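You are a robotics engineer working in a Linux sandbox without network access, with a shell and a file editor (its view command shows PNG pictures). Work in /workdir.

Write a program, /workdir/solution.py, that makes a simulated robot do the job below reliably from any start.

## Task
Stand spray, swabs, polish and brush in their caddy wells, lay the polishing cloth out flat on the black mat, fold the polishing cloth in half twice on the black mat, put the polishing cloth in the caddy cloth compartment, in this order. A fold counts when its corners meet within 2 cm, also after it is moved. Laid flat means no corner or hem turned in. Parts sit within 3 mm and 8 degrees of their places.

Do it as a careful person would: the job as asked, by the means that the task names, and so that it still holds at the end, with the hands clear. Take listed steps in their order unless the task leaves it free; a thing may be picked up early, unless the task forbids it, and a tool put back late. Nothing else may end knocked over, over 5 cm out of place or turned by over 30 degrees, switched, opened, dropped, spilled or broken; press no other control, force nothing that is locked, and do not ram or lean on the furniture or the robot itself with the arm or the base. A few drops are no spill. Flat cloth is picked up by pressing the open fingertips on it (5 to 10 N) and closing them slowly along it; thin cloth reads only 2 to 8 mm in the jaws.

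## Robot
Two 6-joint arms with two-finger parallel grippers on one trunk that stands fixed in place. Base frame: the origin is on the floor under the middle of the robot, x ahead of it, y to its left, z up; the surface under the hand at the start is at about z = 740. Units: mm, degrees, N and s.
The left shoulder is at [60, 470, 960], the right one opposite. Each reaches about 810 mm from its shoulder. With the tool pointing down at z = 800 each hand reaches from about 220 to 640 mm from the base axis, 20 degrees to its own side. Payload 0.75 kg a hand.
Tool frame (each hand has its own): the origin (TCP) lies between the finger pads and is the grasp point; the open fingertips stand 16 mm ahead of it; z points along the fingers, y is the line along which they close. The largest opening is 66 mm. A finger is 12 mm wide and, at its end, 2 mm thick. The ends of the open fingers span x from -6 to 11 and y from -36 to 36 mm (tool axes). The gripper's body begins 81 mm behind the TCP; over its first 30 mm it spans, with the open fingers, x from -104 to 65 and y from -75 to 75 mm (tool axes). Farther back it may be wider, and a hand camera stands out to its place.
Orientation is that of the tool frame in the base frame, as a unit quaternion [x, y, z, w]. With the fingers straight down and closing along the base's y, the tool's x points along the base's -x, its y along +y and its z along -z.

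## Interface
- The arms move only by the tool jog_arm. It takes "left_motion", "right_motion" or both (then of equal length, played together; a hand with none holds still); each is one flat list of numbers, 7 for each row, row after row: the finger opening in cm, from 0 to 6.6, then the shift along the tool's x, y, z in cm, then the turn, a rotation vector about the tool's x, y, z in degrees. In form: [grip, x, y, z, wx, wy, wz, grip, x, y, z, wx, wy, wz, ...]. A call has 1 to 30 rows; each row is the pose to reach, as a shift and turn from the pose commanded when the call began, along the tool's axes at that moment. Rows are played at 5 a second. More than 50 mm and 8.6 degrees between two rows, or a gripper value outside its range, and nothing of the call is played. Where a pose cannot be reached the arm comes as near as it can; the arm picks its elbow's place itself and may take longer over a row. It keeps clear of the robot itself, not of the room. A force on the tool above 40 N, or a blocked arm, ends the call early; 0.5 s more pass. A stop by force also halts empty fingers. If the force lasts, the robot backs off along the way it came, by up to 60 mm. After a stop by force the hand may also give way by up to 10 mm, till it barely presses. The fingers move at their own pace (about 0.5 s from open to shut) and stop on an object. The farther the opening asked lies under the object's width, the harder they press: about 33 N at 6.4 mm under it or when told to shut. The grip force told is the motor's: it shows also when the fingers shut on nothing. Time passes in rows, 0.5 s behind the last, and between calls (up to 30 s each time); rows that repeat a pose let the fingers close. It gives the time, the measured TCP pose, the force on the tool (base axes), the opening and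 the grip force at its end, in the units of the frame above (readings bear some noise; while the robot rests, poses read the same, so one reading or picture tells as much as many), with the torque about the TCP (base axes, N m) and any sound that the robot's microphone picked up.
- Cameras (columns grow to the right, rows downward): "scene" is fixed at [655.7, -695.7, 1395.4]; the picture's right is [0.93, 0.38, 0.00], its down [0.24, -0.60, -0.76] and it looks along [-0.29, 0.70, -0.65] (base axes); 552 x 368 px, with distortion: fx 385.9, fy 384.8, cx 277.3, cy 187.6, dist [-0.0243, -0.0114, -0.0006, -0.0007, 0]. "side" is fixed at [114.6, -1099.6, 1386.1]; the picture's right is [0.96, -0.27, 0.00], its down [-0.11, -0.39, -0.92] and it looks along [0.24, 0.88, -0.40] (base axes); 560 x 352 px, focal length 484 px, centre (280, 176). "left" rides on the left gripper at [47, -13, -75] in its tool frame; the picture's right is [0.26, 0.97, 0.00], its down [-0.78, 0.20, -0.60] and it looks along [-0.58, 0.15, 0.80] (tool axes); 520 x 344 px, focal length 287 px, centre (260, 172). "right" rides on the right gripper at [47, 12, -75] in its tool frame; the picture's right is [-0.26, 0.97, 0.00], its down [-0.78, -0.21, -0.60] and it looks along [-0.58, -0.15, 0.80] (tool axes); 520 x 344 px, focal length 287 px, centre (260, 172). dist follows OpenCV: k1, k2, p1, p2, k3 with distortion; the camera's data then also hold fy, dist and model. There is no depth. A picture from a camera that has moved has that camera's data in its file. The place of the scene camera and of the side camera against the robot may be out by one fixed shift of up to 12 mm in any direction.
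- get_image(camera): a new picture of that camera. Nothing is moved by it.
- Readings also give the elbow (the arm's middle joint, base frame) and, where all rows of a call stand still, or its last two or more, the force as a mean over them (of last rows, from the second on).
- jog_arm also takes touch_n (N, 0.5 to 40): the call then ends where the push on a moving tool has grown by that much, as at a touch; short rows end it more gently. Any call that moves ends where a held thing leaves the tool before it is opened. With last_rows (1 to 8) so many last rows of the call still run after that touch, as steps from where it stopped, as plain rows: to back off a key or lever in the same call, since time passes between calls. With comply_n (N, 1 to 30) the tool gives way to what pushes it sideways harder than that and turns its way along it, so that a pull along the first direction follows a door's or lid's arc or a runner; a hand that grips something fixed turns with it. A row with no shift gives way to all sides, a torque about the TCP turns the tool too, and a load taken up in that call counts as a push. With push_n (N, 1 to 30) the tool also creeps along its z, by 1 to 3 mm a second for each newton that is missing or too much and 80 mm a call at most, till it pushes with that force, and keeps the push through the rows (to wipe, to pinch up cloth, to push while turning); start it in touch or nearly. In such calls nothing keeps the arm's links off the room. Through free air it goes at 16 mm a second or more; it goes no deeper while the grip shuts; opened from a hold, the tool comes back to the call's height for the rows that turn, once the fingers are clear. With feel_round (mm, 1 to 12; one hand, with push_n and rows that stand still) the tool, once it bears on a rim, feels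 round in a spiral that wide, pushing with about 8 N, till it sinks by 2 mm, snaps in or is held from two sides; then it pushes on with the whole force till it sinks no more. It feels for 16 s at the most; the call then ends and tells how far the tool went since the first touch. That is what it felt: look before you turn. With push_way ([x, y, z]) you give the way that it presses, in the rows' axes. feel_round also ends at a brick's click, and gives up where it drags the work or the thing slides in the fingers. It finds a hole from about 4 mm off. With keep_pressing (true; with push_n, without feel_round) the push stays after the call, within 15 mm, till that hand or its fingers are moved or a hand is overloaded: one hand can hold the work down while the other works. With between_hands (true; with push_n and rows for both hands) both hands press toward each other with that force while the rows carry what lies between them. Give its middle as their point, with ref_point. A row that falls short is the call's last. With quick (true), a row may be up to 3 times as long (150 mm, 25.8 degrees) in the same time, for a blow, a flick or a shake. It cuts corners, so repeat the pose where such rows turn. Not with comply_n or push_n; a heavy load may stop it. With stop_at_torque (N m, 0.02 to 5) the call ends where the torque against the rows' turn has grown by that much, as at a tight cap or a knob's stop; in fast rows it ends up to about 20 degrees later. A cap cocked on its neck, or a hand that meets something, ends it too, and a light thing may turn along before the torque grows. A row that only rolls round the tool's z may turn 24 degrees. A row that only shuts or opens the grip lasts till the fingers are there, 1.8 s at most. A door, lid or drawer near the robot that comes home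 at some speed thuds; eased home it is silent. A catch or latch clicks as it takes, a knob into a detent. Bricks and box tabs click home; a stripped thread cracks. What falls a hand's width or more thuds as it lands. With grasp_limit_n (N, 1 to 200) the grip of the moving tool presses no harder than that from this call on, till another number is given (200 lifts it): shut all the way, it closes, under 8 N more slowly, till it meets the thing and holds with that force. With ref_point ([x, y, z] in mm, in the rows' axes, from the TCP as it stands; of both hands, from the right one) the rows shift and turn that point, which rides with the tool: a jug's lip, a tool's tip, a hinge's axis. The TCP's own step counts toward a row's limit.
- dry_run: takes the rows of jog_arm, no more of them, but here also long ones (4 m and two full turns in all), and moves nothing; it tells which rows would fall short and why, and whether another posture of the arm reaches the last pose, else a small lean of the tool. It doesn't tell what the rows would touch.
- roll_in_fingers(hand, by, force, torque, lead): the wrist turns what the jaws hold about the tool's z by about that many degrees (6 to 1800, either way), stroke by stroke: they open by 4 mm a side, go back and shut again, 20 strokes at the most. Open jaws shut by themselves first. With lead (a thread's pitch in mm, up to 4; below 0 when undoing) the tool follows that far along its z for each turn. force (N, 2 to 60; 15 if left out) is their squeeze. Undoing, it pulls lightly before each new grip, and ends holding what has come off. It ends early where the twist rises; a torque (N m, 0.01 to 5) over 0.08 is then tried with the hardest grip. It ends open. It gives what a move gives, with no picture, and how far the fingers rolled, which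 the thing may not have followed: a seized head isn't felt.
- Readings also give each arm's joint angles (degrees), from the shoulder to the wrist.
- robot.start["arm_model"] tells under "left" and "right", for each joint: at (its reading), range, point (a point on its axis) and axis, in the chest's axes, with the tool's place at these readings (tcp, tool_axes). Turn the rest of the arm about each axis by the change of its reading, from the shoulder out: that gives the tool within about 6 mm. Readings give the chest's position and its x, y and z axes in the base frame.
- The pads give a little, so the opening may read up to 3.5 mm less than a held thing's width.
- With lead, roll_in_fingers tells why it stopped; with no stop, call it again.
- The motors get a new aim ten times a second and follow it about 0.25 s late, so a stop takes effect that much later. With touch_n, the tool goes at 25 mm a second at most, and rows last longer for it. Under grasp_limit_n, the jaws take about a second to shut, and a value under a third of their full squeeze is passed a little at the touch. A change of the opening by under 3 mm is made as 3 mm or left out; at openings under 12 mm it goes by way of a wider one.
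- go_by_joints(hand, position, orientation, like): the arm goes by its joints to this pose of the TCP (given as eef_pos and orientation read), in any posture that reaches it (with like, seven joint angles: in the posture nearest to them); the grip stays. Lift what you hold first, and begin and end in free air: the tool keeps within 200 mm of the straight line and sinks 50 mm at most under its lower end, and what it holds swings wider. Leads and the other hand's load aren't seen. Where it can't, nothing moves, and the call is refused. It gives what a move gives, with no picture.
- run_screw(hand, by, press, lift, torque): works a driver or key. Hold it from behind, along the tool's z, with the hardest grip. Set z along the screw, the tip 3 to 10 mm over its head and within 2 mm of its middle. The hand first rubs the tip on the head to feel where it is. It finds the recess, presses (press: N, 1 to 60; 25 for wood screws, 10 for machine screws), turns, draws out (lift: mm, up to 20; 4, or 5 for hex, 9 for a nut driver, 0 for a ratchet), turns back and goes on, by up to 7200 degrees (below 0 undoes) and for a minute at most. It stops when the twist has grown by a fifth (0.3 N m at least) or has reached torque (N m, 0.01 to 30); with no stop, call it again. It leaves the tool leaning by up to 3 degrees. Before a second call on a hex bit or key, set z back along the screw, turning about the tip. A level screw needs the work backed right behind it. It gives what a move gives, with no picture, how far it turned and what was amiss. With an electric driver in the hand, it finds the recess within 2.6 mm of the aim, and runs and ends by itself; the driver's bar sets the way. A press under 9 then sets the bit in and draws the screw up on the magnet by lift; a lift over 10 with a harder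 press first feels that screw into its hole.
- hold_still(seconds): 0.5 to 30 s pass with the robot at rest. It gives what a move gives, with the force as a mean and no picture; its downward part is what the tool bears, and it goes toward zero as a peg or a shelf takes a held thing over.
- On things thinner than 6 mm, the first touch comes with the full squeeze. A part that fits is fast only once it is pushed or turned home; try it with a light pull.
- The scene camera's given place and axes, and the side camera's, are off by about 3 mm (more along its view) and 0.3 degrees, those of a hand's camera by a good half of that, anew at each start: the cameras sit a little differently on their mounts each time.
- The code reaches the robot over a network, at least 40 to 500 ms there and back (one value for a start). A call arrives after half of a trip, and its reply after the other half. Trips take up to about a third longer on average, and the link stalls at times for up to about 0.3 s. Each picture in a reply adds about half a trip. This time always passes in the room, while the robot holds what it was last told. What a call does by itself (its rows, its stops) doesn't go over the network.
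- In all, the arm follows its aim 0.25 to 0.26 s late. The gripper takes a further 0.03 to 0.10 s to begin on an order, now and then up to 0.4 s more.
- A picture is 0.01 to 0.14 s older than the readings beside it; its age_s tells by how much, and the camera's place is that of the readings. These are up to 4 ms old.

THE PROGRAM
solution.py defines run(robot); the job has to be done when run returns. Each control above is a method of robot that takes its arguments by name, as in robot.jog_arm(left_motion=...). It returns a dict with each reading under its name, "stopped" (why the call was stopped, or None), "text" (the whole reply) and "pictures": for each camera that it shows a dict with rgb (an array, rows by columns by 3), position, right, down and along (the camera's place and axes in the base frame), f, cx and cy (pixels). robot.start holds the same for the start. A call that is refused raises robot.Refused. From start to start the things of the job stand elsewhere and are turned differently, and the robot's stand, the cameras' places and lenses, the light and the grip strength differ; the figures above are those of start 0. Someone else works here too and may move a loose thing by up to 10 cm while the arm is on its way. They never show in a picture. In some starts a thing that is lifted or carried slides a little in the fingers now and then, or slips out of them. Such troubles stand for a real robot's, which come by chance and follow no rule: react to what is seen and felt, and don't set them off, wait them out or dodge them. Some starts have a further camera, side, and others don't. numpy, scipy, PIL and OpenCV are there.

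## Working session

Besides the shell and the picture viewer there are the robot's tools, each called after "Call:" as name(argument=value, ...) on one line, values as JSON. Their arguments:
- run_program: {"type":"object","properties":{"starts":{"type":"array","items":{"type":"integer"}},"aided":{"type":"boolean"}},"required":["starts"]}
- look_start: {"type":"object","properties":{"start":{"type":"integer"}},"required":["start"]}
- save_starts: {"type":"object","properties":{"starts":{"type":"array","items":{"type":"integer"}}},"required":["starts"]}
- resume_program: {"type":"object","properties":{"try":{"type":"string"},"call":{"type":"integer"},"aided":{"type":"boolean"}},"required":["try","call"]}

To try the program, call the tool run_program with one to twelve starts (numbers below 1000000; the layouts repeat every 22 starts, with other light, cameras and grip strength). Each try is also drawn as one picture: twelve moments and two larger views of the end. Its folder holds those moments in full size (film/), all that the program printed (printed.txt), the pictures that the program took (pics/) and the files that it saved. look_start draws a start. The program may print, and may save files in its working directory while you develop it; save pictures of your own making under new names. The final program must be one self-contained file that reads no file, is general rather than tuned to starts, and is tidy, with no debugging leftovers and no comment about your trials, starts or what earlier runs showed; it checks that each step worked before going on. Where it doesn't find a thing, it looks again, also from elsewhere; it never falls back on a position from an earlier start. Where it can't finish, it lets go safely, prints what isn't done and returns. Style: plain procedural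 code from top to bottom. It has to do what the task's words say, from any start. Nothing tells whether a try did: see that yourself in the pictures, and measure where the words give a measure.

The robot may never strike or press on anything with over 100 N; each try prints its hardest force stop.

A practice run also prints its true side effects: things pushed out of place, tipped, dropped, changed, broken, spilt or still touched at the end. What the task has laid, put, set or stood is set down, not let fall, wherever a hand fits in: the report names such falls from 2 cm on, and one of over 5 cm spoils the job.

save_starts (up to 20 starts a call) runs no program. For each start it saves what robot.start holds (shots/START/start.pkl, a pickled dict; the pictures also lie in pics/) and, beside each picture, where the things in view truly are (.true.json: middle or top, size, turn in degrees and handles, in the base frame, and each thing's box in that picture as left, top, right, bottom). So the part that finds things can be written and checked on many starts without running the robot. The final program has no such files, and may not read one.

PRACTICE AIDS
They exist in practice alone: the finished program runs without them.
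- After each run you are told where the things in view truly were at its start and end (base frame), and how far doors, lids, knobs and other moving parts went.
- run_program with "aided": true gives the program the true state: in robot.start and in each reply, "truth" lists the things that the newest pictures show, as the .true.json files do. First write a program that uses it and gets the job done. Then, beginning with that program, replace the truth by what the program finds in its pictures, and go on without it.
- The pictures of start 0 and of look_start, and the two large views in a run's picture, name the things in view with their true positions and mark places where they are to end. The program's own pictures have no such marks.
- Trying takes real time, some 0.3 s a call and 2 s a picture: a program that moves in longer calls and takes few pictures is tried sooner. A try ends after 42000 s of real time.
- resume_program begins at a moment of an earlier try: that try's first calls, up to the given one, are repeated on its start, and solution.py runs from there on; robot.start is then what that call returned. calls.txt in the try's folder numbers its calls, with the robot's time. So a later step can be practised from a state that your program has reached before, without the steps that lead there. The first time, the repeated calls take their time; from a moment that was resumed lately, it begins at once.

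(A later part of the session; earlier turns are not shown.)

```bash
cd /workdir && wc -l src/*.py dev/*.py && cat src/a_core.py
```

```text
  515 src/a_core.py
  321 src/b_bottles.py
   30 dev/cal1.py
   44 dev/cal2.py
   16 dev/e1.py
   14 dev/e2.py
   26 dev/e3.py
   21 dev/e4.py
   17 dev/e5.py
   15 dev/e6.py
   72 dev/exp_base.py
   28 dev/kin.py
   12 dev/mont.py
   32 dev/replay.py
   15 dev/t_prof.py
   13 dev/t_search.py
   39 dev/tail.py
   88 dev/vis0.py
 1318 total
"""Stands four bottles in their caddy wells, then spreads, folds and stows the polishing cloth.

Lengths are in mm and angles in radians unless a name says otherwise. Poses are true poses in the
base frame: the arms' joint offsets are estimated from the edges of the mat and the caddy.
"""
from types import SimpleNamespace

import cv2
import numpy as np
from scipy.ndimage import map_coordinates
from scipy.spatial.transform import Rotation

HANDS = ("left", "right")
UP = np.array([0.0, 0.0, 1.0])
TABLE = 740.0
OPEN = 66.0
TIP = 16.0
SHOULDER = {"left": np.array([60.0, 470.0, 960.0]), "right": np.array([60.0, -470.0, 960.0])}
UPPER_ARM = np.array([59.55, 0.0, 300.0])
FOREARM = 300.0
WRIST_TO_TCP = 200.0
REACH = 588.0
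HAND_CAMERA = {"left": (np.array([47.0, -13.0, -75.0]), np.array([-0.577, 0.154, 0.802])),
               "right": (np.array([47.0, 13.0, -75.0]), np.array([-0.577, -0.154, 0.802]))}

MAT_HALF = np.array([235.0, 198.0])
CADDY_HALF = np.array([102.0, 142.0])
CADDY_TOP = TABLE + 26.0
CADDY_FLOOR = TABLE + 4.0
COMPARTMENT = np.array([0.0, -40.0])
# x, y and radius of each well in the caddy's frame
WELLS = {"spray": (73.5, 99.4, 16.35), "swabs": (23.5, 99.4, 13.45),
         "polish": (-24.3, 99.4, 12.5), "brush": (-69.15, 99.4, 9.5)}

# Layout of the estimated state: per hand six joint offsets and the camera's turn and shift,
# the scene camera's turn and shift, and x, y and yaw of the mat and of the caddy.
SLOT = {"left": slice(0, 12), "right": slice(12, 24), "scene": slice(24, 30),
        "mat": slice(30, 33), "caddy": slice(33, 36)}
HAND_SIGMA = np.r_[[0.017] * 3, [0.045] * 3, [0.003] * 3, [1.5] * 3]
STATE_SIGMA = np.r_[HAND_SIGMA, HAND_SIGMA, [0.006] * 3, [7.0] * 3, [15.0, 15.0, 0.04] * 2]
JOINT_PLAY = 0.002

S = SimpleNamespace()


class Unfinished(Exception):
    """A step could not be done."""


# ---------------------------------------------------------------- geometry

def rot(vector):
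    return Rotation.from_rotvec(vector).as_matrix()


def rotvec(matrix):
    return Rotation.from_matrix(matrix).as_rotvec()


def rz(a):
    return np.array([[np.cos(a), -np.sin(a), 0], [np.sin(a), np.cos(a), 0], [0, 0, 1]])


def ry(a):
    return np.array([[np.cos(a), 0, np.sin(a)], [0, 1, 0], [-np.sin(a), 0, np.cos(a)]])


def norm(v):
    return np.linalg.norm(v, axis=-1)


def unit(v):
    return v / (norm(v)[..., None] + 1e-9)


def heading(v):
    return np.arctan2(v[1], v[0])


def direction(a):
    return np.array([np.cos(a), np.sin(a)])


def wrap(a):
    return (a + np.pi) % (2 * np.pi) - np.pi


def at(xy, z):
    xy = np.asarray(xy, float)[..., :2]
    return np.concatenate([xy, np.broadcast_to(z, xy.shape[:-1])[..., None]], -1)


def from_frame(frame, xy):
    return np.asarray(xy, float) @ rz(frame[2])[:2, :2].T + frame[:2]


def to_frame(frame, xy):
    return (np.asarray(xy, float)[..., :2] - frame[:2]) @ rz(frame[2])[:2, :2]


def frame(body):
    return S.x[SLOT[body]]


def tool_axes(yaw, lean=0.0):
    """Fingers down, leaning towards the heading yaw and closing level, across that heading."""
    return rz(yaw) @ ry(np.pi - lean)


def forward(hand, q):
    upper = rz(q[0]) @ ry(q[1])
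    lower = upper @ ry(q[2])
    axes = lower @ rz(q[3]) @ ry(q[4]) @ rz(q[5])
    return SHOULDER[hand] + upper @ UPPER_ARM + FOREARM * lower[:, 2] + WRIST_TO_TCP * axes[:, 2], axes


def inverse(hand, p, axes):
    wrist = p - WRIST_TO_TCP * axes[:, 2] - SHOULDER[hand]
    a, b, d = norm(UPPER_ARM), FOREARM, norm(wrist)
    slope = np.arctan2(norm(wrist[:2]), wrist[2])
    upper = slope - np.arccos(np.clip((a * a + d * d - b * b) / (2 * a * d), -1, 1))
    lower = slope + np.arccos(np.clip((b * b + d * d - a * a) / (2 * b * d), -1, 1))
    shoulder = upper - np.arctan2(UPPER_ARM[0], UPPER_ARM[2])
    rest = (rz(heading(wrist)) @ ry(lower)).T @ axes
    roll = wrap(2 * heading(rest[:, 2])) / 2
    rest = rz(-roll) @ rest
    return np.array([heading(wrist), shoulder, lower - shoulder, roll,
                     np.arctan2(rest[0, 2], rest[2, 2]), np.arctan2(rest[1, 0], rest[1, 1])])


def reachable(hand, p, axes):
    """The pose lies well inside the arm's range and away from the stretched wrist."""
    if not 260 < norm(p - WRIST_TO_TCP * axes[:, 2] - SHOULDER[hand]) < REACH:
        return False
    q = np.degrees(inverse(hand, p, axes))
    return q[1] < 66 and 10 < q[4] < 118 and abs(q[3]) < 70 and abs(q[5]) < 160


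def offset_pose(hand, q, offsets, p, axes):
    """Carries a pose that rides on the hand along with a change of the joint angles q."""
    (p0, axes0), (p1, axes1) = forward(hand, q), forward(hand, q + offsets)
    turn = axes1 @ axes0.T
    return p1 + turn @ (p - p0), turn @ axes


# ---------------------------------------------------------------- moving the arms

def joints(hand):
    q = np.radians(S.reading[hand + "_joint angles"])[[0, 1, 3, 4, 5, 6]]
    return q * [-1, 1, 1, -1, 1, -1] if hand == "left" else q


def pose(hand):
    """Where the tool truly is."""
    axes = Rotation.from_quat(S.reading[hand + "_orientation"]).as_matrix()
    return offset_pose(hand, joints(hand), S.x[SLOT[hand]][:6], np.array(S.reading[hand + "_eef_pos"]), axes)


def as_read(hand, p, axes):
    return offset_pose(hand, inverse(hand, p, axes), -S.x[SLOT[hand]][:6], p, axes)


def aim(hand):
    """The true pose that the present command stands for."""
    p, axes = S.command[hand]
    return offset_pose(hand, inverse(hand, p, axes), S.x[SLOT[hand]][:6], p, axes)


def rebase(hand, gain=1.0, turn_gain=0.0):
    """Takes a share of the tool's lag behind its command into the following moves."""
    p, axes = S.command[hand]
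    read_axes = Rotation.from_quat(S.reading[hand + "_orientation"]).as_matrix()
    S.command[hand] = (p + gain * (np.array(S.reading[hand + "_eef_pos"]) - p),
                       rot(turn_gain * rotvec(read_axes @ axes.T)) @ axes)


def grip_width(hand):
    return S.reading[hand + "_grip_width"]


def play(rows, **options):
    """Plays rows of (position, axes, opening) for each hand; returns why it stopped, or None."""
    for first in range(0, max(map(len, rows.values())), 30):
        motions, last = {}, {}
        for hand, poses in rows.items():
            p0, axes0 = S.command[hand]
            motion = []
            for p, axes, opening in poses[first:first + 30]:
                p, axes = as_read(hand, p, axes)
                motion += [opening / 10, *(axes0.T @ (p - p0) / 10), *np.degrees(rotvec(axes0.T @ axes))]
                last[hand] = (p, axes), opening
            motions[hand + "_motion"] = [float(v) for v in motion]
        S.reading = S.robot.jog_arm(**motions, **options)
        for hand in rows:
            S.command[hand], S.opening[hand] = last[hand]
            if S.reading["stopped"]:
                rebase(hand, 1.0, 1.0)
        if S.reading["stopped"]:
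            return S.reading["stopped"]
    return None


def move(paths, speed=200.0, openings=None, **options):
    """Moves one or both hands in step along straight lines through lists of (position, axes)."""
    rows = {hand: [] for hand in paths}
    now = {hand: aim(hand) for hand in paths}
    for goals in zip(*paths.values()):
        goals = dict(zip(paths, goals))
        turns = {hand: rotvec(goals[hand][1] @ now[hand][1].T) for hand in paths}
        count = max(max(norm(goals[hand][0] - now[hand][0]) / (speed / 5), norm(turns[hand]) / 0.125)
                    for hand in paths)
        for hand, (p, axes) in now.items():
            opening = float((openings or {}).get(hand, S.opening[hand]))
            for s in np.linspace(0, 1, int(count) + 2)[1:]:
                rows[hand].append((p + s * (goals[hand][0] - p), rot(s * turns[hand]) @ axes, opening))
        now = goals
    return play(rows, **options)


def go(hand, p, axes=None, speed=200.0, opening=None, **options):
    axes = aim(hand)[1] if axes is None else axes
    openings = None if opening is None else {hand: opening}
    return move({hand: [(np.asarray(p, float), axes)]}, speed, openings, **options)


def settle(goals, tolerance=1.5, tries=4):
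    """Works off the joints' friction until each hand is at its (position, axes)."""
    for _ in range(tries):
        if all(norm(pose(hand)[0] - goal[0]) < tolerance for hand, goal in goals.items()):
            break
        for hand in goals:
            rebase(hand, 0.85, 0.5)
        move({hand: [goal] for hand, goal in goals.items()})


def set_grip(hand, opening, rows=3, **options):
    play({hand: [(*aim(hand), opening)] * rows}, **options)


def travel(hand, p, axes, clear, speed=200.0, opening=None):
    """Goes to a pose by way of the height clear."""
    p0, axes0 = aim(hand)
    path = [(at(p0, clear), axes0)] if p0[2] < clear - 5 else []
    path += [(at(p, clear), axes)] if p[2] < clear - 5 else []
    stopped = move({hand: path + [(p, axes)]}, speed, None if opening is None else {hand: opening})
    if not stopped:
        rebase(hand, 0.4, 0.3)
    return stopped


def park(*hands):
    """Takes the hands back to their own sides, high above the table."""
    paths = {}
    for hand in hands:
        p, axes = aim(hand)
        side = np.sign(SHOULDER[hand][1])
        paths[hand] = [(at(p, max(p[2], TABLE + 190)), axes),
                       (np.array([330.0, side * 340, TABLE + 290]), tool_axes(-side * 0.45))]
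    move(paths)


# ---------------------------------------------------------------- cameras

def finger_free(hand, opening, shape):
    """The pixels of a hand camera that its fingers do not cover."""
    a = np.array([263 - 1.45 * opening, 107 - 0.36 * opening])
    b = np.array([263 + 1.40 * opening, 107 + 0.35 * opening])
    shut = OPEN - opening
    fingers = [[a + [8, -8], [0, np.interp(opening, [40, 66], [104, 84])], [0, 344],
                [56 + 2.9 * shut, 344], a + [9, 30]],
               [b + [0, -9], [520, 208 - 0.27 * shut], [520, 344], [371 - 1.9 * shut, 344], b + [-19, 20]]]
    free = np.ones(shape, np.float32)
    for outline in fingers:
        cv2.fillPoly(free, [np.round(outline).astype(np.int32)], 0)
    return free if hand == "left" else np.ascontiguousarray(free[:, ::-1])


def make_view(name, picture):
    rgb = picture["rgb"].astype(np.float32)
    mean = rgb.mean(2) + 10
    view = SimpleNamespace(
        name=name, rgb=rgb, light=mean, colourful=(rgb.max(2) - rgb.min(2)) / mean,
        warm=(rgb[..., 0] - rgb[..., 2]) / mean, free=np.ones(mean.shape, np.float32),
        f=np.array([picture["f"], picture.get("fy", picture["f"])]),
        centre=np.array([picture["cx"], picture["cy"]]) - 0.5, dist=picture.get("dist", np.zeros(5)),
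        given=(np.array(picture["position"], float), Rotation.from_matrix(
            np.array([picture["right"], picture["down"], picture["along"]]).T).as_matrix()))
    if name in HANDS:
        view.q = joints(name)
        view.free = finger_free(name, grip_width(name), mean.shape)
    view.p, view.axes = camera_pose(view, S.x)
    return view


def camera_pose(view, x, play_in_joints=0.0):
    own = x[SLOT[view.name]]
    p, axes = view.given
    p, axes = p + axes @ own[-3:], axes @ rot(own[-6:-3])
    return offset_pose(view.name, view.q, own[:6] + play_in_joints, p, axes) if view.name in HANDS else (p, axes)


def project(view, points, camera=None):
    p, axes = camera or (view.p, view.axes)
    local = (points - p) @ axes
    depth = np.maximum(local[..., 2], 1.0)
    x, y = local[..., 0] / depth, local[..., 1] / depth
    k1, k2, p1, p2, k3 = view.dist
    r = np.minimum(x * x + y * y, 1.5)
    radial = 1 + r * (k1 + r * (k2 + r * k3))
    return np.stack([x * radial + 2 * p1 * x * y + p2 * (r + 2 * x * x),
                     y * radial + p1 * (r + 2 * y * y) + 2 * p2 * x * y], -1) * view.f + view.centre


def sample(image, pixels, order=1):
    return map_coordinates(image, [pixels[..., 1], pixels[..., 0]], order=order, mode="constant")


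def table_grid(centre, half, step):
    xs, ys = (np.arange(c - h, c + h + step / 2, step) for c, h in zip(centre, half))
    return np.stack(np.meshgrid(xs, ys, indexing="ij"), -1)


def view_pose(hand, target, distance, yaw=None, row=0.0):
    """The steepest reachable pose whose camera sees the target from this distance.

    row turns the line of sight from the picture's middle towards its top (radians).
    """
    place, along = HAND_CAMERA[hand]
    sight = place + distance * unit(along + row * np.array([0.78, 1.3 * -along[1], 0.6]))
    outward = heading(target - SHOULDER[hand])
    yaw = outward if yaw is None else yaw
    for lean in np.radians(np.arange(-24, 40, 4)):
        axes = rot(lean * np.array([np.sin(outward), -np.cos(outward), 0])) @ tool_axes(yaw)
        if reachable(hand, target - axes @ sight, axes):
            return target - axes @ sight, axes
    return None


# ---------------------------------------------------------------- mat, caddy and self-calibration

def outline(half, step):
    """Points on a rectangle's sides, with their outward normals."""
    points, normals = [], []
    for normal in np.array([[1.0, 0], [-1, 0], [0, 1], [0, -1]]):
        length = half @ np.abs(normal[::-1])
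        for s in np.linspace(6 - length, length - 6, int(2 * length / step)):
            points.append(normal * half + s * normal[::-1])
            normals.append(normal)
    return np.array(points), np.array(normals)


def landmarks(view):
    """Edge points of mat, caddy and wells: rows of x, y, normal, z and kind (0 mat, 1 caddy, 2 well)."""
    points, normals = outline(MAT_HALF + 0.3, 10)
    rows = [np.c_[points, normals, np.full(len(points), TABLE), np.zeros(len(points))]]
    points, normals = outline(CADDY_HALF - 0.4, 7)
    wall_seen = ((to_frame(frame("caddy"), view.p) - points) * normals).sum(1) > 0
    rows.append(np.c_[points, normals, np.where(wall_seen, TABLE, CADDY_TOP), np.ones(len(points))])
    normals = direction(np.arange(24) * np.pi / 12).T
    for name, (x, y, radius) in WELLS.items():
        if name not in S.filled:
            rows.append(np.c_[[x, y] + radius * normals, normals, np.full(24, CADDY_TOP), np.full(24, 2)])
    return np.vstack(rows)


def landmark_points(marks, x, shift=0.0):
    xy = marks[:, :2] + shift
    return at(np.where(marks[:, 5:] == 0, from_frame(x[SLOT["mat"]], xy), from_frame(x[SLOT["caddy"]], xy)),
              marks[:, 4])


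def landmark_pixels(view, marks, x, camera):
    """The landmarks' pixels and their outward normals in the picture."""
    pixels = project(view, landmark_points(marks, x), camera)
    along = project(view, landmark_points(marks, x, marks[:, [3, 2]] * [-1, 1]), camera) - pixels
    return pixels, unit(along[:, ::-1] * [-1, 1])


def strongest_step(profiles, allowed, offsets, least):
    """Sub-pixel place of the best rising step in each profile (sampled at half pixels)."""
    rise = np.where(allowed, profiles[:, 8:-4] - profiles[:, 4:-8], 0)
    offsets = offsets[6:-6]
    peak = (rise >= np.roll(rise, 1, 1)) & (rise >= np.roll(rise, -1, 1))
    score = peak * np.minimum(rise, 3 * least + 0.2 * rise) * (1 - 0.5 * (offsets / offsets[-1]) ** 2)
    best = score[:, 1:-1].argmax(1) + 1
    rows = np.arange(len(rise))
    a, b, c = rise[rows, best - 1], rise[rows, best], rise[rows, best + 1]
    found = (score[rows, best] > least) & (a > 0) & (c > 0)
    return found, offsets[best] + 0.5 * np.clip((a - c) / (2 * (a - 2 * b + c) - 1e-6), -0.5, 0.5)


def measure_landmarks(view, marks, x, camera, span):
    """Searches across each edge; returns which could be seen, which were found, and where."""
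    pixels, normals = landmark_pixels(view, marks, x, camera)
    offsets = np.arange(-span - 3, span + 3.1, 0.5)
    lines = pixels[:, None] + normals[:, None] * offsets[:, None]
    kind = marks[:, 5:]
    red, light = sample(view.rgb[..., 0], lines), sample(view.light, lines)
    profiles = np.where(kind == 0, red, np.where(kind == 1, red - sample(view.rgb[..., 2], lines), 2 * light))
    free, grey = sample(view.free, lines) > 0.99, sample(view.colourful, lines) < 0.35
    outside = np.where(kind == 2, grey[:, 12:] & (light[:, 12:] < 190), sample(view.warm, lines)[:, 10:-2] > 0.15)
    found, shift = strongest_step(profiles, free[:, :-12] & free[:, 12:] & grey[:, :-12] & outside, offsets, 15)
    return free.all(1), found, pixels + normals * shift[:, None], normals


def jacobian(function, x, steps):
    base = function(x)
    return base, np.array([(function(x + step) - base) / step.sum() for step in np.diag(steps)]).T


def robust_fit(residual, x, prior, covariance, noise, outlier, rounds=3):
    """Gauss-Newton fit with a Gaussian prior; returns the estimate and its covariance."""
    information = np.linalg.inv(covariance)
    steps = 0.01 * np.sqrt(np.diag(covariance))
    for _ in range(rounds):
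        r, slope = jacobian(residual, x, steps)
        weighted = slope.T / (1 + (r / outlier) ** 2) / noise ** 2
        hessian = weighted @ slope + information
        x = x - np.linalg.solve(hessian, weighted @ r + information @ (x - prior))
    return x, np.linalg.inv(hessian)


def coarse_turn(view, marks):
    """The turn of a hand camera that best lays the landmarks on the picture's edges."""
    pixels, normals = landmark_pixels(view, marks, S.x, None)
    near = (np.abs(pixels - view.centre) < view.centre + 60).all(1) & (marks[:, 5] < 2)
    points, normals = landmark_points(marks, S.x)[near][::2], normals[near][::2]
    pivot = forward(view.name, view.q)[0]
    steps = np.radians(np.arange(-9, 9.1, 1.0))
    turns = np.stack(np.meshgrid(steps, steps, steps), -1).reshape(-1, 3)
    pixels = project(view, (points - pivot) @ rot(turns) + pivot)
    colour = cv2.GaussianBlur(np.clip(view.warm, 0.1, 0.4) / 0.3, (0, 0), 2)
    grey = cv2.GaussianBlur((view.colourful < 0.3).astype(np.float32), (0, 0), 2)
    inner, outer = pixels - 3 * normals, pixels + 3 * normals
    fit = (sample(colour, outer, 0) - sample(colour, inner, 0)) * sample(grey, inner, 0) - 0.1
    score = (fit * sample(view.free, inner, 0) * sample(view.free, outer, 0)).sum(1) - 10 * norm(turns)
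    turn = rot(turns[score.argmax()])
    return pivot + turn @ (view.p - pivot), turn @ view.axes


def calibrate(view):
    """Refines the state and the view's pose from the edges in it; notes which share of them fits."""
    marks = landmarks(view)
    size = len(S.x)
    prior = np.r_[S.x, np.zeros(6)]
    covariance = np.diag(np.r_[np.zeros(size), np.full(6, JOINT_PLAY ** 2)])
    covariance[:size, :size] = S.covariance
    camera, spans = (view.p, view.axes), (7, 4, 2.5)
    if view.name not in S.calibrated:
        camera, spans = coarse_turn(view, marks) if view.name in HANDS else camera, (12, 7, 4, 2.5)
    x = prior
    for span in spans:
        seen, found, pixels, normals = measure_landmarks(view, marks, x, camera, span)

        def residual(v):
            predicted = project(view, landmark_points(marks[found], v), camera_pose(view, v, v[size:]))
            return ((predicted - pixels[found]) * normals[found]).sum(1)

        if span == 12:
            x, _ = robust_fit(residual, x, prior, covariance, 4.0, 100.0, 2)
        x, fitted = robust_fit(residual, x, prior, covariance, span / 3, span / 5)
        camera = camera_pose(view, x, x[size:])
    good = found.copy()
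    good[found] = np.abs(residual(x)) < 1.0
    view.hits = [int((good & (marks[:, 5] == kind)).sum()) for kind in range(3)]
    view.expected = [int((seen & (marks[:, 5] == kind)).sum()) for kind in range(3)]
    view.surprise = (x - prior) @ np.linalg.solve(covariance, x - prior)
    view.fits = good.sum() >= max(25, 0.3 * seen.sum()) and view.surprise < 60
    if view.fits:
        S.x, S.covariance = x[:size], fitted[:size, :size]
        view.p, view.axes = camera
        S.calibrated.add(view.name)
    return view


def snap(name):
    return make_view(name, S.robot.get_image(camera=name)["pictures"][name])


def look(name):
    return calibrate(snap(name))


def search_body(views, body):
    """Finds the mat or the caddy as a grey rectangle in coloured surroundings; returns pose and score."""
    step = 4.0
    grid = table_grid((500, 50), (480, 640), step)
    half, z = (MAT_HALF, TABLE) if body == "mat" else (CADDY_HALF, CADDY_TOP - 10)
    total = sum(sample(view.free * np.clip((view.colourful - 0.3) / 0.1, -1, 1), project(view, at(grid, z)))
                for view in views)
    colour = np.clip(total, -1, 1).astype(np.float32)
    offsets = table_grid((0, 0), [step * int(norm(half) / step + 8)] * 2, step)
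    best = (-np.inf, None)
    for yaw in np.radians(np.arange(-30, 31, 2)):
        beyond = (np.abs(to_frame(np.array([0, 0, yaw]), offsets)) - half).max(-1)
        kernel = 1.0 * ((beyond > 0) & (beyond < 16)) - 1.0 * ((beyond < 0) & (beyond > -16)) - 0.05 * (beyond < 0)
        score = cv2.filter2D(colour, -1, (kernel / np.abs(kernel).sum()).astype(np.float32),
                             borderType=cv2.BORDER_CONSTANT)
        i, j = np.unravel_index(score.argmax(), score.shape)
        if score[i, j] > best[0]:
            best = (score[i, j], np.r_[grid[i, j], yaw])
    return best[1], best[0]


def loosen(body, place, yaw):
    """Widens the uncertainty of a body that may have moved."""
    S.covariance[SLOT[body], SLOT[body]] += np.diag(np.array([place, place, yaw]) ** 2)


def begin(robot):
    S.robot, S.reading = robot, robot.start
    S.x, S.covariance = np.zeros(len(STATE_SIGMA)), np.diag(STATE_SIGMA ** 2)
    S.command = {hand: pose(hand) for hand in HANDS}
    S.opening = {hand: OPEN for hand in HANDS}
    S.calibrated, S.filled = set(), set()
```

```bash
cd /workdir && cat src/b_bottles.py && cat dev/e6.py dev/tail.py dev/replay.py dev/build.sh
```

```text
# ---------------------------------------------------------------- finding the bottles

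# body and cap: radius, lowest and highest point of the cylinder; hold: height of the grasp point
BOTTLES = {
    "spray": SimpleNamespace(body=(16.0, 3, 73), cap=(6.0, 92, 102), colours=("white", "blue"), hold=64),
    "swabs": SimpleNamespace(body=(13.0, 3, 70), cap=(13.5, 72, 82), colours=("green", "white"), hold=62),
    "polish": SimpleNamespace(body=(12.0, 3, 55), cap=(7.5, 63, 74), colours=("yellow", "black"), hold=52),
    "brush": SimpleNamespace(body=(8.8, 3, 55), cap=(7.7, 66, 80), colours=("red", "black"), hold=52),
}


def ramp(value, low, high):
    return np.clip((value - low) / (high - low), 0, 1)


def colour_map(view, colour):
    """How much each pixel has this colour, from 0 to 1."""
    r, g, b = np.moveaxis(view.rgb / view.light[..., None], -1, 0)
    if colour == "blue":
        return ramp(b - g, 0.3, 0.5) * ramp(b - r, 0.5, 0.8)
    if colour == "green":
        return ramp(g - np.maximum(r, b), 0.25, 0.5)
    if colour == "yellow":
        return ramp(g - b - 0.4 * np.maximum(r - g, 0), 0.45, 0.7) * ramp(r - g, -0.1, 0.05)
    if colour == "red":
        return ramp(r - g - np.maximum(g - b, 0), 0.35, 0.7)
    if colour == "black":
        return ramp(-view.light, -140, -100) * ramp(-view.colourful, -0.55, -0.35)
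    return ramp(view.light, 135, 175) * ramp(-view.colourful, -0.38, -0.24)


def bottle_evidence(view, name, feet, axes):
    """For each foot and axis: how well the picture shows this bottle there, and how much of it is in sight."""
    bottle = BOTTLES[name]
    body, cap = (colour_map(view, colour) for colour in bottle.colours)
    if name == "spray":
        body = np.maximum(body, cap)
    towards = view.p - feet
    towards = unit(towards - (towards * axes).sum(-1, keepdims=True) * axes)
    side = np.cross(axes, towards)

    def share(image, places):
        pixels = project(view, np.stack([feet + h * axes + t * towards + s * side for h, t, s in places]))
        seen = sample(view.free, pixels, 0)
        return (sample(image, pixels) * seen).sum(0) / np.maximum(seen.sum(0), 1), seen.mean(0)

    radius, _, top = bottle.body
    heights = np.linspace(14, top - 6, 5)
    inner, seen = share(body, [(h, 0.8 * radius, s * radius) for h in heights for s in (-0.6, 0, 0.6)])
    outer, _ = share(body, [(h, 0, s * (radius + 5)) for h in heights for s in (-1, 1)] + [(-10, radius, 0)] * 2)
    radius, low, top = bottle.cap
    crown, cap_seen = share(cap, [(top - 2, 0, 0), (top - 2, 0, radius / 2), (top - 2, 0, -radius / 2),
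                                  (low + 3, 0.8 * radius, 0), (top - 2, -radius / 2, 0)])
    return np.sqrt(np.maximum(inner - outer, 0) * (0.1 + 0.9 * crown)), np.minimum(seen, cap_seen)


def search_bottle(views, name, centre=(450, 150), half=(290, 470), lying=False):
    """The best foot and axis for a bottle standing or lying in an area of the table, or None."""
    radius, _, top = BOTTLES[name].body
    middles = at(table_grid(centre, half, 3.0).reshape(-1, 2), TABLE + (radius if lying else top / 2))
    colours = BOTTLES[name].colours[:2 if name == "spray" else 1]
    coloured = sum(sample(colour_map(view, colour), project(view, middles)) for view in views for colour in colours)
    middles = middles[coloured > 0.4]
    axes = at(direction(np.radians(np.arange(0, 360, 10))).T, 0) if lying else UP[None]
    best = (0.0, None)
    for axis in axes if len(middles) else []:
        feet = middles - axis * top / 2
        fits, seen = np.moveaxis([bottle_evidence(view, name, feet, axis) for view in views], 1, 0)
        weight = seen > 0.55
        score = (fits * weight).sum(0) / (weight.sum(0) + 0.25)
        if score.max() > best[0]:
            best = (score.max(), (feet[score.argmax()], axis))
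    dbg("search", name, lying, best[0], best[1])
    return best[1] if best[0] > 0.42 else None


def bottle_outline(name, foot, axis, eye):
    """Points on a bottle's silhouette as seen from eye, and the silhouette's direction there."""
    towards = eye - foot - ((eye - foot) @ axis) * axis
    distance, towards = norm(towards), unit(towards)
    side = np.cross(axis, towards)
    points, tangents = [], []
    for (radius, low, top), count in ((BOTTLES[name].body, 16), (BOTTLES[name].cap, 4)):
        angle = np.arccos(min(radius / distance, 0.95))
        for sign in (-1, 1):
            for height in np.linspace(low + 2, top - 2, count):
                points.append(foot + height * axis + radius * (np.cos(angle) * towards + sign * np.sin(angle) * side))
                tangents.append(axis)
    for radius, height, sign in ((BOTTLES[name].body[0] - 0.3, 1.5, 1), (BOTTLES[name].cap[0], top - 0.3, -1)):
        for angle in np.linspace(-1.1, 1.1, 13):
            points.append(foot + height * axis + sign * radius * (np.cos(angle) * towards + np.sin(angle) * side))
            tangents.append(np.cos(angle) * side - np.sin(angle) * towards)
    return np.array(points), np.array(tangents)


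def fit_bottle(view, name, foot, axis, shifts, turns, spans=(6, 4, 2.5)):
    """Fits a bottle's silhouette. The rows of shifts and turns span one sigma of its freedom.

    The turns are about the grasp point. Returns foot, axis and the share of the outline that fits.
    """
    freedom = np.array([np.r_[v, 0, 0, 0] for v in shifts] + [np.r_[0, 0, 0, v] for v in turns])
    hold = BOTTLES[name].hold

    def placed(v):
        change = v @ freedom
        turned = rot(change[3:]) @ axis
        return foot + change[:3] + hold * (axis - turned), turned

    x = np.zeros(len(freedom))
    for span in spans:
        points, tangents = bottle_outline(name, *placed(x), view.p)
        pixels = project(view, points)
        normals = unit((project(view, points + tangents) - pixels)[:, ::-1] * [-1, 1])
        offsets = np.arange(-span - 3, span + 3.1, 0.5)
        lines = pixels[:, None] + normals[:, None] * offsets[:, None]
        colours = np.stack([sample(view.rgb[..., k], lines) for k in range(3)], -1)
        contrast = unit(colours[:, -5:].mean(1) - colours[:, :5].mean(1))
        free = sample(view.free, lines) > 0.99
        found, shift = strongest_step((colours * contrast[:, None]).sum(-1), free[:, :-12] & free[:, 12:], offsets, 12)
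        edges = pixels + normals * shift[:, None]

        def residual(v):
            return ((project(view, bottle_outline(name, *placed(v), view.p)[0]) - edges) * normals).sum(1)[found]

        x, _ = robust_fit(residual, x, np.zeros(len(x)), np.eye(len(x)), span / 3, span / 4)
    return (*placed(x), (np.abs(residual(x)) < 1.2).sum() / max(free[:, 6:-6].all(1).sum(), 20))


def sight_bottle(view, name, reach=130):
    """Updates a standing bottle's place from one picture; tells whether it was seen."""
    found = search_bottle([view], name, S.bottles[name][0][:2], (reach, reach))
    if found:
        foot, axis, quality = fit_bottle(view, name, *found, 3 * np.eye(3)[:2], [])
        dbg("sight", name, foot, quality, truth(TRUE[name]) and truth(TRUE[name])["centre"])
        S.bottles[name] = (foot, axis) if quality > 0.4 else found
    return found is not None


def survey(names, thorough=False):
    """Looks over the table with the left hand and notes where the named bottles are."""
    spots = [(330, 390), (340, 210), (370, 10)] + thorough * [(540, 440), (560, 180), (520, -80), (330, -150)]
    views = []
    for spot in spots:
        goal = view_pose("left", at(spot, TABLE + 30), 290, row=0.12)
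        if goal:
            travel("left", *goal, clear=TABLE + 160, opening=OPEN)
            views.append(look("left"))
    for name in names:
        S.bottles[name] = search_bottle(views, name) or search_bottle(views, name, lying=True)


# ---------------------------------------------------------------- standing the bottles in their wells

def well_rim(name):
    return at(from_frame(frame("caddy"), WELLS[name][:2]), CADDY_TOP)


def other_bottles(name):
    """Place, radius and top of every other bottle."""
    return [(place[0][:2], BOTTLES[other].body[0], place[0][2] + BOTTLES[other].cap[2] * place[1][2])
            for other, place in S.bottles.items() if other != name and place]


def grasp_axes(name, point):
    """The most upright reachable tool axes that keep the open fingers away from the other bottles."""
    outward = heading(point - SHOULDER["left"])
    best = (-np.inf, None)
    for turn in np.radians(np.arange(-75, 76, 7.5)):
        for lean in np.radians(np.arange(0, 41, 4)):
            axes = tool_axes(outward + turn, lean)
            if all(reachable("left", point + rise * UP, axes) for rise in (0, 50, 110)):
                room = 25.0
                for xy, radius, top in other_bottles(name):
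                    x, y = np.abs(to_frame(np.r_[point[:2], outward + turn], xy))
                    spread = BOTTLES[name].body[0] + 16 + 0.45 * max(top + TIP - point[2], 0)
                    room = min(room, norm(np.maximum([x - 18, y - spread], 0)) - radius)
                best = max(best, (room - 4 * abs(turn) - 60 * lean, axes), key=lambda option: option[0])
                break
    return best[1]


def creep(hand, goal, axes, step=4.0, free=True):
    """Goes straight down in short steps while working off the sideways error.

    Unless the way is known to be free, it ends where the hand no longer follows; tells whether it arrived.
    """
    height = pose(hand)[0][2]
    while height > goal[2] + 0.01:
        height = max(height - step, goal[2])
        lag = pose(hand)[0][2] - aim(hand)[0][2]
        rebase(hand, np.array([0.7, 0.7, 0.7 * free]), 0.3 * free)
        if go(hand, at(goal, height), axes, speed=5 * step + 5) or (not free and lag > 7):
            return False
    return abs(pose(hand)[0][2] - goal[2]) < 4


def pick_standing(name):
    """Takes a standing bottle; returns its foot and axis in the tool's frame, or None."""
    bottle = BOTTLES[name]
    opening = min(2 * bottle.body[0] + 26, OPEN)
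    for _ in range(4):
        foot = S.bottles[name][0]
        point = foot + bottle.hold * UP
        axes = grasp_axes(name, point)
        if axes is None:
            return None
        above = max([TABLE + bottle.cap[2]] + [top for xy, _, top in other_bottles(name) if norm(xy - foot[:2]) < 110])
        back = -35 * direction(heading(-axes[:, 0]))
        travel("left", at(point[:2] + back, above + 45), axes, TABLE + 150, opening=OPEN)
        if not sight_bottle(look("left"), name):
            return None
        if norm(S.bottles[name][0] - foot) > 20:
            continue
        foot = S.bottles[name][0]
        go("left", at(foot, above + 30), axes, 120, opening)
        settle({"left": (at(foot, above + 30), axes)}, 2.5, 2)
        if not sight_bottle(look("left"), name, 24) or norm(S.bottles[name][0] - foot) > 8:
            continue
        point = S.bottles[name][0] + bottle.hold * UP
        if go("left", point + 16 * UP, axes, 70):
            go("left", at(point, above + 45))
            continue
        creep("left", point, axes, 8)
        settle({"left": (point, axes)}, 1.8, 2)
        set_grip("left", 2 * bottle.body[0] + 6, 2)
        set_grip("left", 0, 4)
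        p, axes = pose("left")
        dbg("grip", name, grip_width("left"), p - point, S.reading["left_finger_force"])
        if holding(name):
            in_tool = axes.T @ (S.bottles[name][0] - p)
            return in_tool - [0, (in_tool + bottle.hold * axes[2])[1], 0], axes[2]
        set_grip("left", opening)
        go("left", at(point, above + 45))
    return None


def holding(name):
    return -6 < grip_width("left") - 2 * BOTTLES[name].body[0] < 3


def carry_route(name, start, end):
    """A short way for a bottle's foot that stays low and clear of the other bottles."""
    best = (np.inf, None, None)
    for via in [(start + end) / 2] + list(table_grid((start + end) / 2, (150, 150), 30).reshape(-1, 2)):
        route = np.r_[np.linspace(start, via, 20), np.linspace(via, end, 20)]
        height = CADDY_TOP + 20
        for xy, radius, top in other_bottles(name):
            if norm(route - xy).min() < min(radius + 44, norm(start - xy) - 1, norm(end - xy) - 1):
                height = max(height, top + 18)
        cost = norm(via - start) + norm(end - via) + 5 * height + 1000 * (not 260 < norm(via - SHOULDER["left"][:2]) < 570)
        best = min(best, (cost, via, height), key=lambda option: option[0])
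    return best[1:]


def upright_axes(held, yaw):
    """Tool axes that hold the bottle upright, with the fingers closing across the heading yaw."""
    up = held[1]
    across = unit(np.array([0.0, 1.0, 0.0]) - up[1] * up)
    return rz(yaw) @ np.array([np.cross(across, up), across, up])


def measure_held(name, held):
    """Looks at the bottle in the hand and at the caddy; returns the bottle's foot and axis in the tool's frame."""
    view = look("left")
    p, axes = pose("left")
    foot, axis, quality = fit_bottle(view, name, p + axes @ held[0], axes @ held[1], axes.T * [[3], [1.5], [4]],
                                     axes.T[:2] * [[0.015], [0.06]], (12, 8, 5, 3, 2.5))
    dbg("held", name, axes.T @ (foot - p), axes.T @ axis * 57, quality, view.hits, view.expected, view.surprise, "off", foot - well_rim(name), "was", p + axes @ held[0] - well_rim(name))
    return (axes.T @ (foot - p), axes.T @ axis) if quality > 0.35 else held


def insert(name, held):
    """Carries the held bottle to its well and stands it in; tells whether it went home."""
    p, axes = pose("left")
    start = (p + axes @ held[0])[:2]
    via, height = carry_route(name, start, well_rim(name)[:2])
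    yaw = frame("caddy")[2]
    first, last = aim("left")[1], upright_axes(held, yaw)
    middle = rot(rotvec(last @ first.T) / 2) @ first
    for xy, turned in ((start, first), (via, middle), (well_rim(name), last)):
        go("left", at(xy, height + 6) - turned @ held[0], turned, 130)
        if not holding(name):
            return False
        rebase("left", 0.5, 0.3)
    for _ in range(3):
        for gap in (20, 9, 3):
            axes = upright_axes(held, yaw)
            goal = well_rim(name) + gap * UP - axes @ held[0]
            if pose("left")[0][2] > goal[2] + 24:
                go("left", goal + 14 * UP, axes, 70)
            creep("left", goal, axes, 6 if gap > 10 else 3)
            held = measure_held(name, held)
        goal = well_rim(name) - axes @ held[0] + OFFSET
        if not creep("left", goal - 14 * UP, axes, 3, free=False):
            dbg("blocked", pose("left")[0] - goal, S.reading["left_wrist_force"])
            play({"left": [(*aim("left"), 0)] * 5}, push_n=7, feel_round=4, push_way=[float(v) for v in -axes[2]])
            rebase("left")
        dbg("sunk", pose("left")[0] - goal, S.reading["left_wrist_force"])
        loosen("caddy", 1.5, 0.01)
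        if pose("left")[0][2] < goal[2] - 8:
            creep("left", at(pose("left")[0], goal[2] - 30), axes, 4, free=False)
            dbg("home", pose("left")[0] - goal, S.reading["left_wrist_force"], truth(TRUE[name]))
            return True
        go("left", goal + 30 * UP, axes, 70)
    return False


def stand_bottle(name):
    held = pick_standing(name)
    if held is None:
        raise Unfinished(name)
    if not insert(name, held):
        raise Unfinished(name)
    rebase("left", np.array([0.7, 0.7, 0.5]))
    go("left", aim("left")[0], opening=2 * BOTTLES[name].body[0] + 22)
    S.filled.add(name)
    S.bottles[name] = (at(well_rim(name), CADDY_FLOOR), UP)
    go("left", at(aim("left")[0], TABLE + 150), speed=120)
    dbg("done", name, truth(TRUE[name]), truth("disc"))

TRUE={'spray':'spray','swabs':'swab','polish':'polish b','brush':'lens'}
OFFSET=np.zeros(3)
def run(robot):
    begin(robot); S.bottles={}
    scene=make_view('scene',robot.start['pictures']['scene'])
    S.x[SLOT['mat']]=search_body([scene],'mat')[0]; S.x[SLOT['caddy']]=np.r_[from_frame(frame('mat'),[0,345]),frame('mat')[2]]
    calibrate(scene)
    for h in HANDS: calibrate(make_view(h,robot.start['pictures'][h]))
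    park('right')
    for xy,d,yaw in (([0,40],330,0.5),([-20,60],260,-1.0)):
        p=view_pose('left',at(from_frame(frame('caddy'),xy),TABLE),d,yaw); travel('left',*p,clear=900); look('left')
    survey(BOTTLES)
    for n in BOTTLES: stand_bottle(n)
    park('left'); look('left')

# ================= development harness
import pickle as _pickle, traceback as _tb, time as _time
np.set_printoptions(precision=1, suppress=True, linewidth=220)
_LOG = []; _OUT = []
def dbg(*a):
    s = f"[{len(_LOG)} t{S.reading['time_s']:.0f}] " + " ".join(f"{x:.2f}" if isinstance(x, (float, np.floating)) else str(x) for x in a)
    _OUT.append(s)
    if getattr(S, 'echo', False): print(s)
def truth(name):
    for t in getattr(S, 'truth', []):
        if t['name'].startswith(name): return t
def tcloth():
    t = truth('polishing')
    return (np.array(t['own_corners']).astype(int).tolist(), t['lies_open'], t['top_z']) if t else None
class _Proxy:
    def __init__(self, robot):
        self._r = robot; self.start = robot.start; self.Refused = robot.Refused
        S.truth = robot.start.get('truth', [])
    def __getattr__(self, name):
        def call(**kw):
            r = getattr(self._r, name)(**kw)
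            if 'truth' in r: S.truth = r['truth']
            slim = dict(r); slim['pictures'] = {k: {a: b for a, b in p.items() if a != 'rgb'} for k, p in r.get('pictures', {}).items()}
            if name != 'dry_run':
                _LOG.append((name, kw, slim))
                extra = [l for l in r.get('text', '').split('\n') if l and not l.startswith(('left_', 'right_', 'chest', 'time_s', 'taken', 'left joints', 'right joints'))]
                if extra or r.get('stopped'): dbg('   REPLY', r.get('stopped'), extra)
            return r
        return call
_run = run
def run(robot):
    t0 = _time.time()
    try: _run(_Proxy(robot))
    except Exception:
        _OUT.append(_tb.format_exc()); print(_tb.format_exc()[-400:])
    finally:
        _OUT.append(f'real {_time.time() - t0:.0f}')
        _pickle.dump((robot.start, _LOG, {k: v for k, v in vars(S).items() if k not in ('robot', 'views')}), open('log.pkl', 'wb')); open('dbg.txt', 'w').write('\n'.join(_OUT) + '\n')
"""exec-able helpers: load a run's log and replay a program against it"""
import pickle,glob,cv2,numpy as np,sys
class EndOfLog(BaseException): pass
def load(d):
    start,log,state=pickle.load(open(d+'/log.pkl','rb'))
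    files=[f for f in sorted(glob.glob(d+'/pics/*.png'),key=lambda f:int(f.split('/')[-1].split('_')[0])) if not f.split('/')[-1].startswith('000')]
    n=sum(len(r['pictures']) for _,_,r in log); files=files[len(files)-n:]; k=0
    for name,kw,r in log:
        for c,p in r['pictures'].items():
            assert files[k].endswith(c+'.png'),(files[k],c); p['file']=files[k]; k+=1
    return start,log,state
def rgb(p):
    if 'rgb' not in p: p=dict(p,rgb=cv2.imread(p['file'])[...,::-1].copy())
    return p
class Replay:
    class Refused(Exception): pass
    def __init__(s,d,stop=None): s.start,s.log,s.state=load(d); s.i=0; s.stop=stop or len(s.log)
    def __getattr__(s,name):
        def call(**kw):
            if s.i>=s.stop: raise EndOfLog
            n,k,r=s.log[s.i]
            if n!=name or k.get('camera')!=kw.get('camera'): print('diverged at',s.i,n,name); raise EndOfLog
            s.i+=1; return dict(r,pictures={c:rgb(p) for c,p in r['pictures'].items()})
        return call
def views_of(d,G,names=None,final=True):
    """yields (call number, view, reading, truth) using the run's final calibration"""
    start,log,state=load(d); S=G['S']; G['begin'](G['SimpleNamespace'](start=start))
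    for k in ('x','covariance','calibrated'): setattr(S,k,state[k])
    for i,(n,kw,r) in enumerate(log):
        if 'left_eef_pos' in r: S.reading=r
        for c,p in r['pictures'].items():
            if names is None or c in names: yield i+1,G['make_view'](c,rgb(p)),S.reading,{t['name']:t for t in r.get('truth',[])}
#!/bin/bash
# usage: build.sh files...   (dev build with harness)
cd /workdir; cat "$@" dev/tail.py > solution.py; python3 -m py_compile solution.py && date
```

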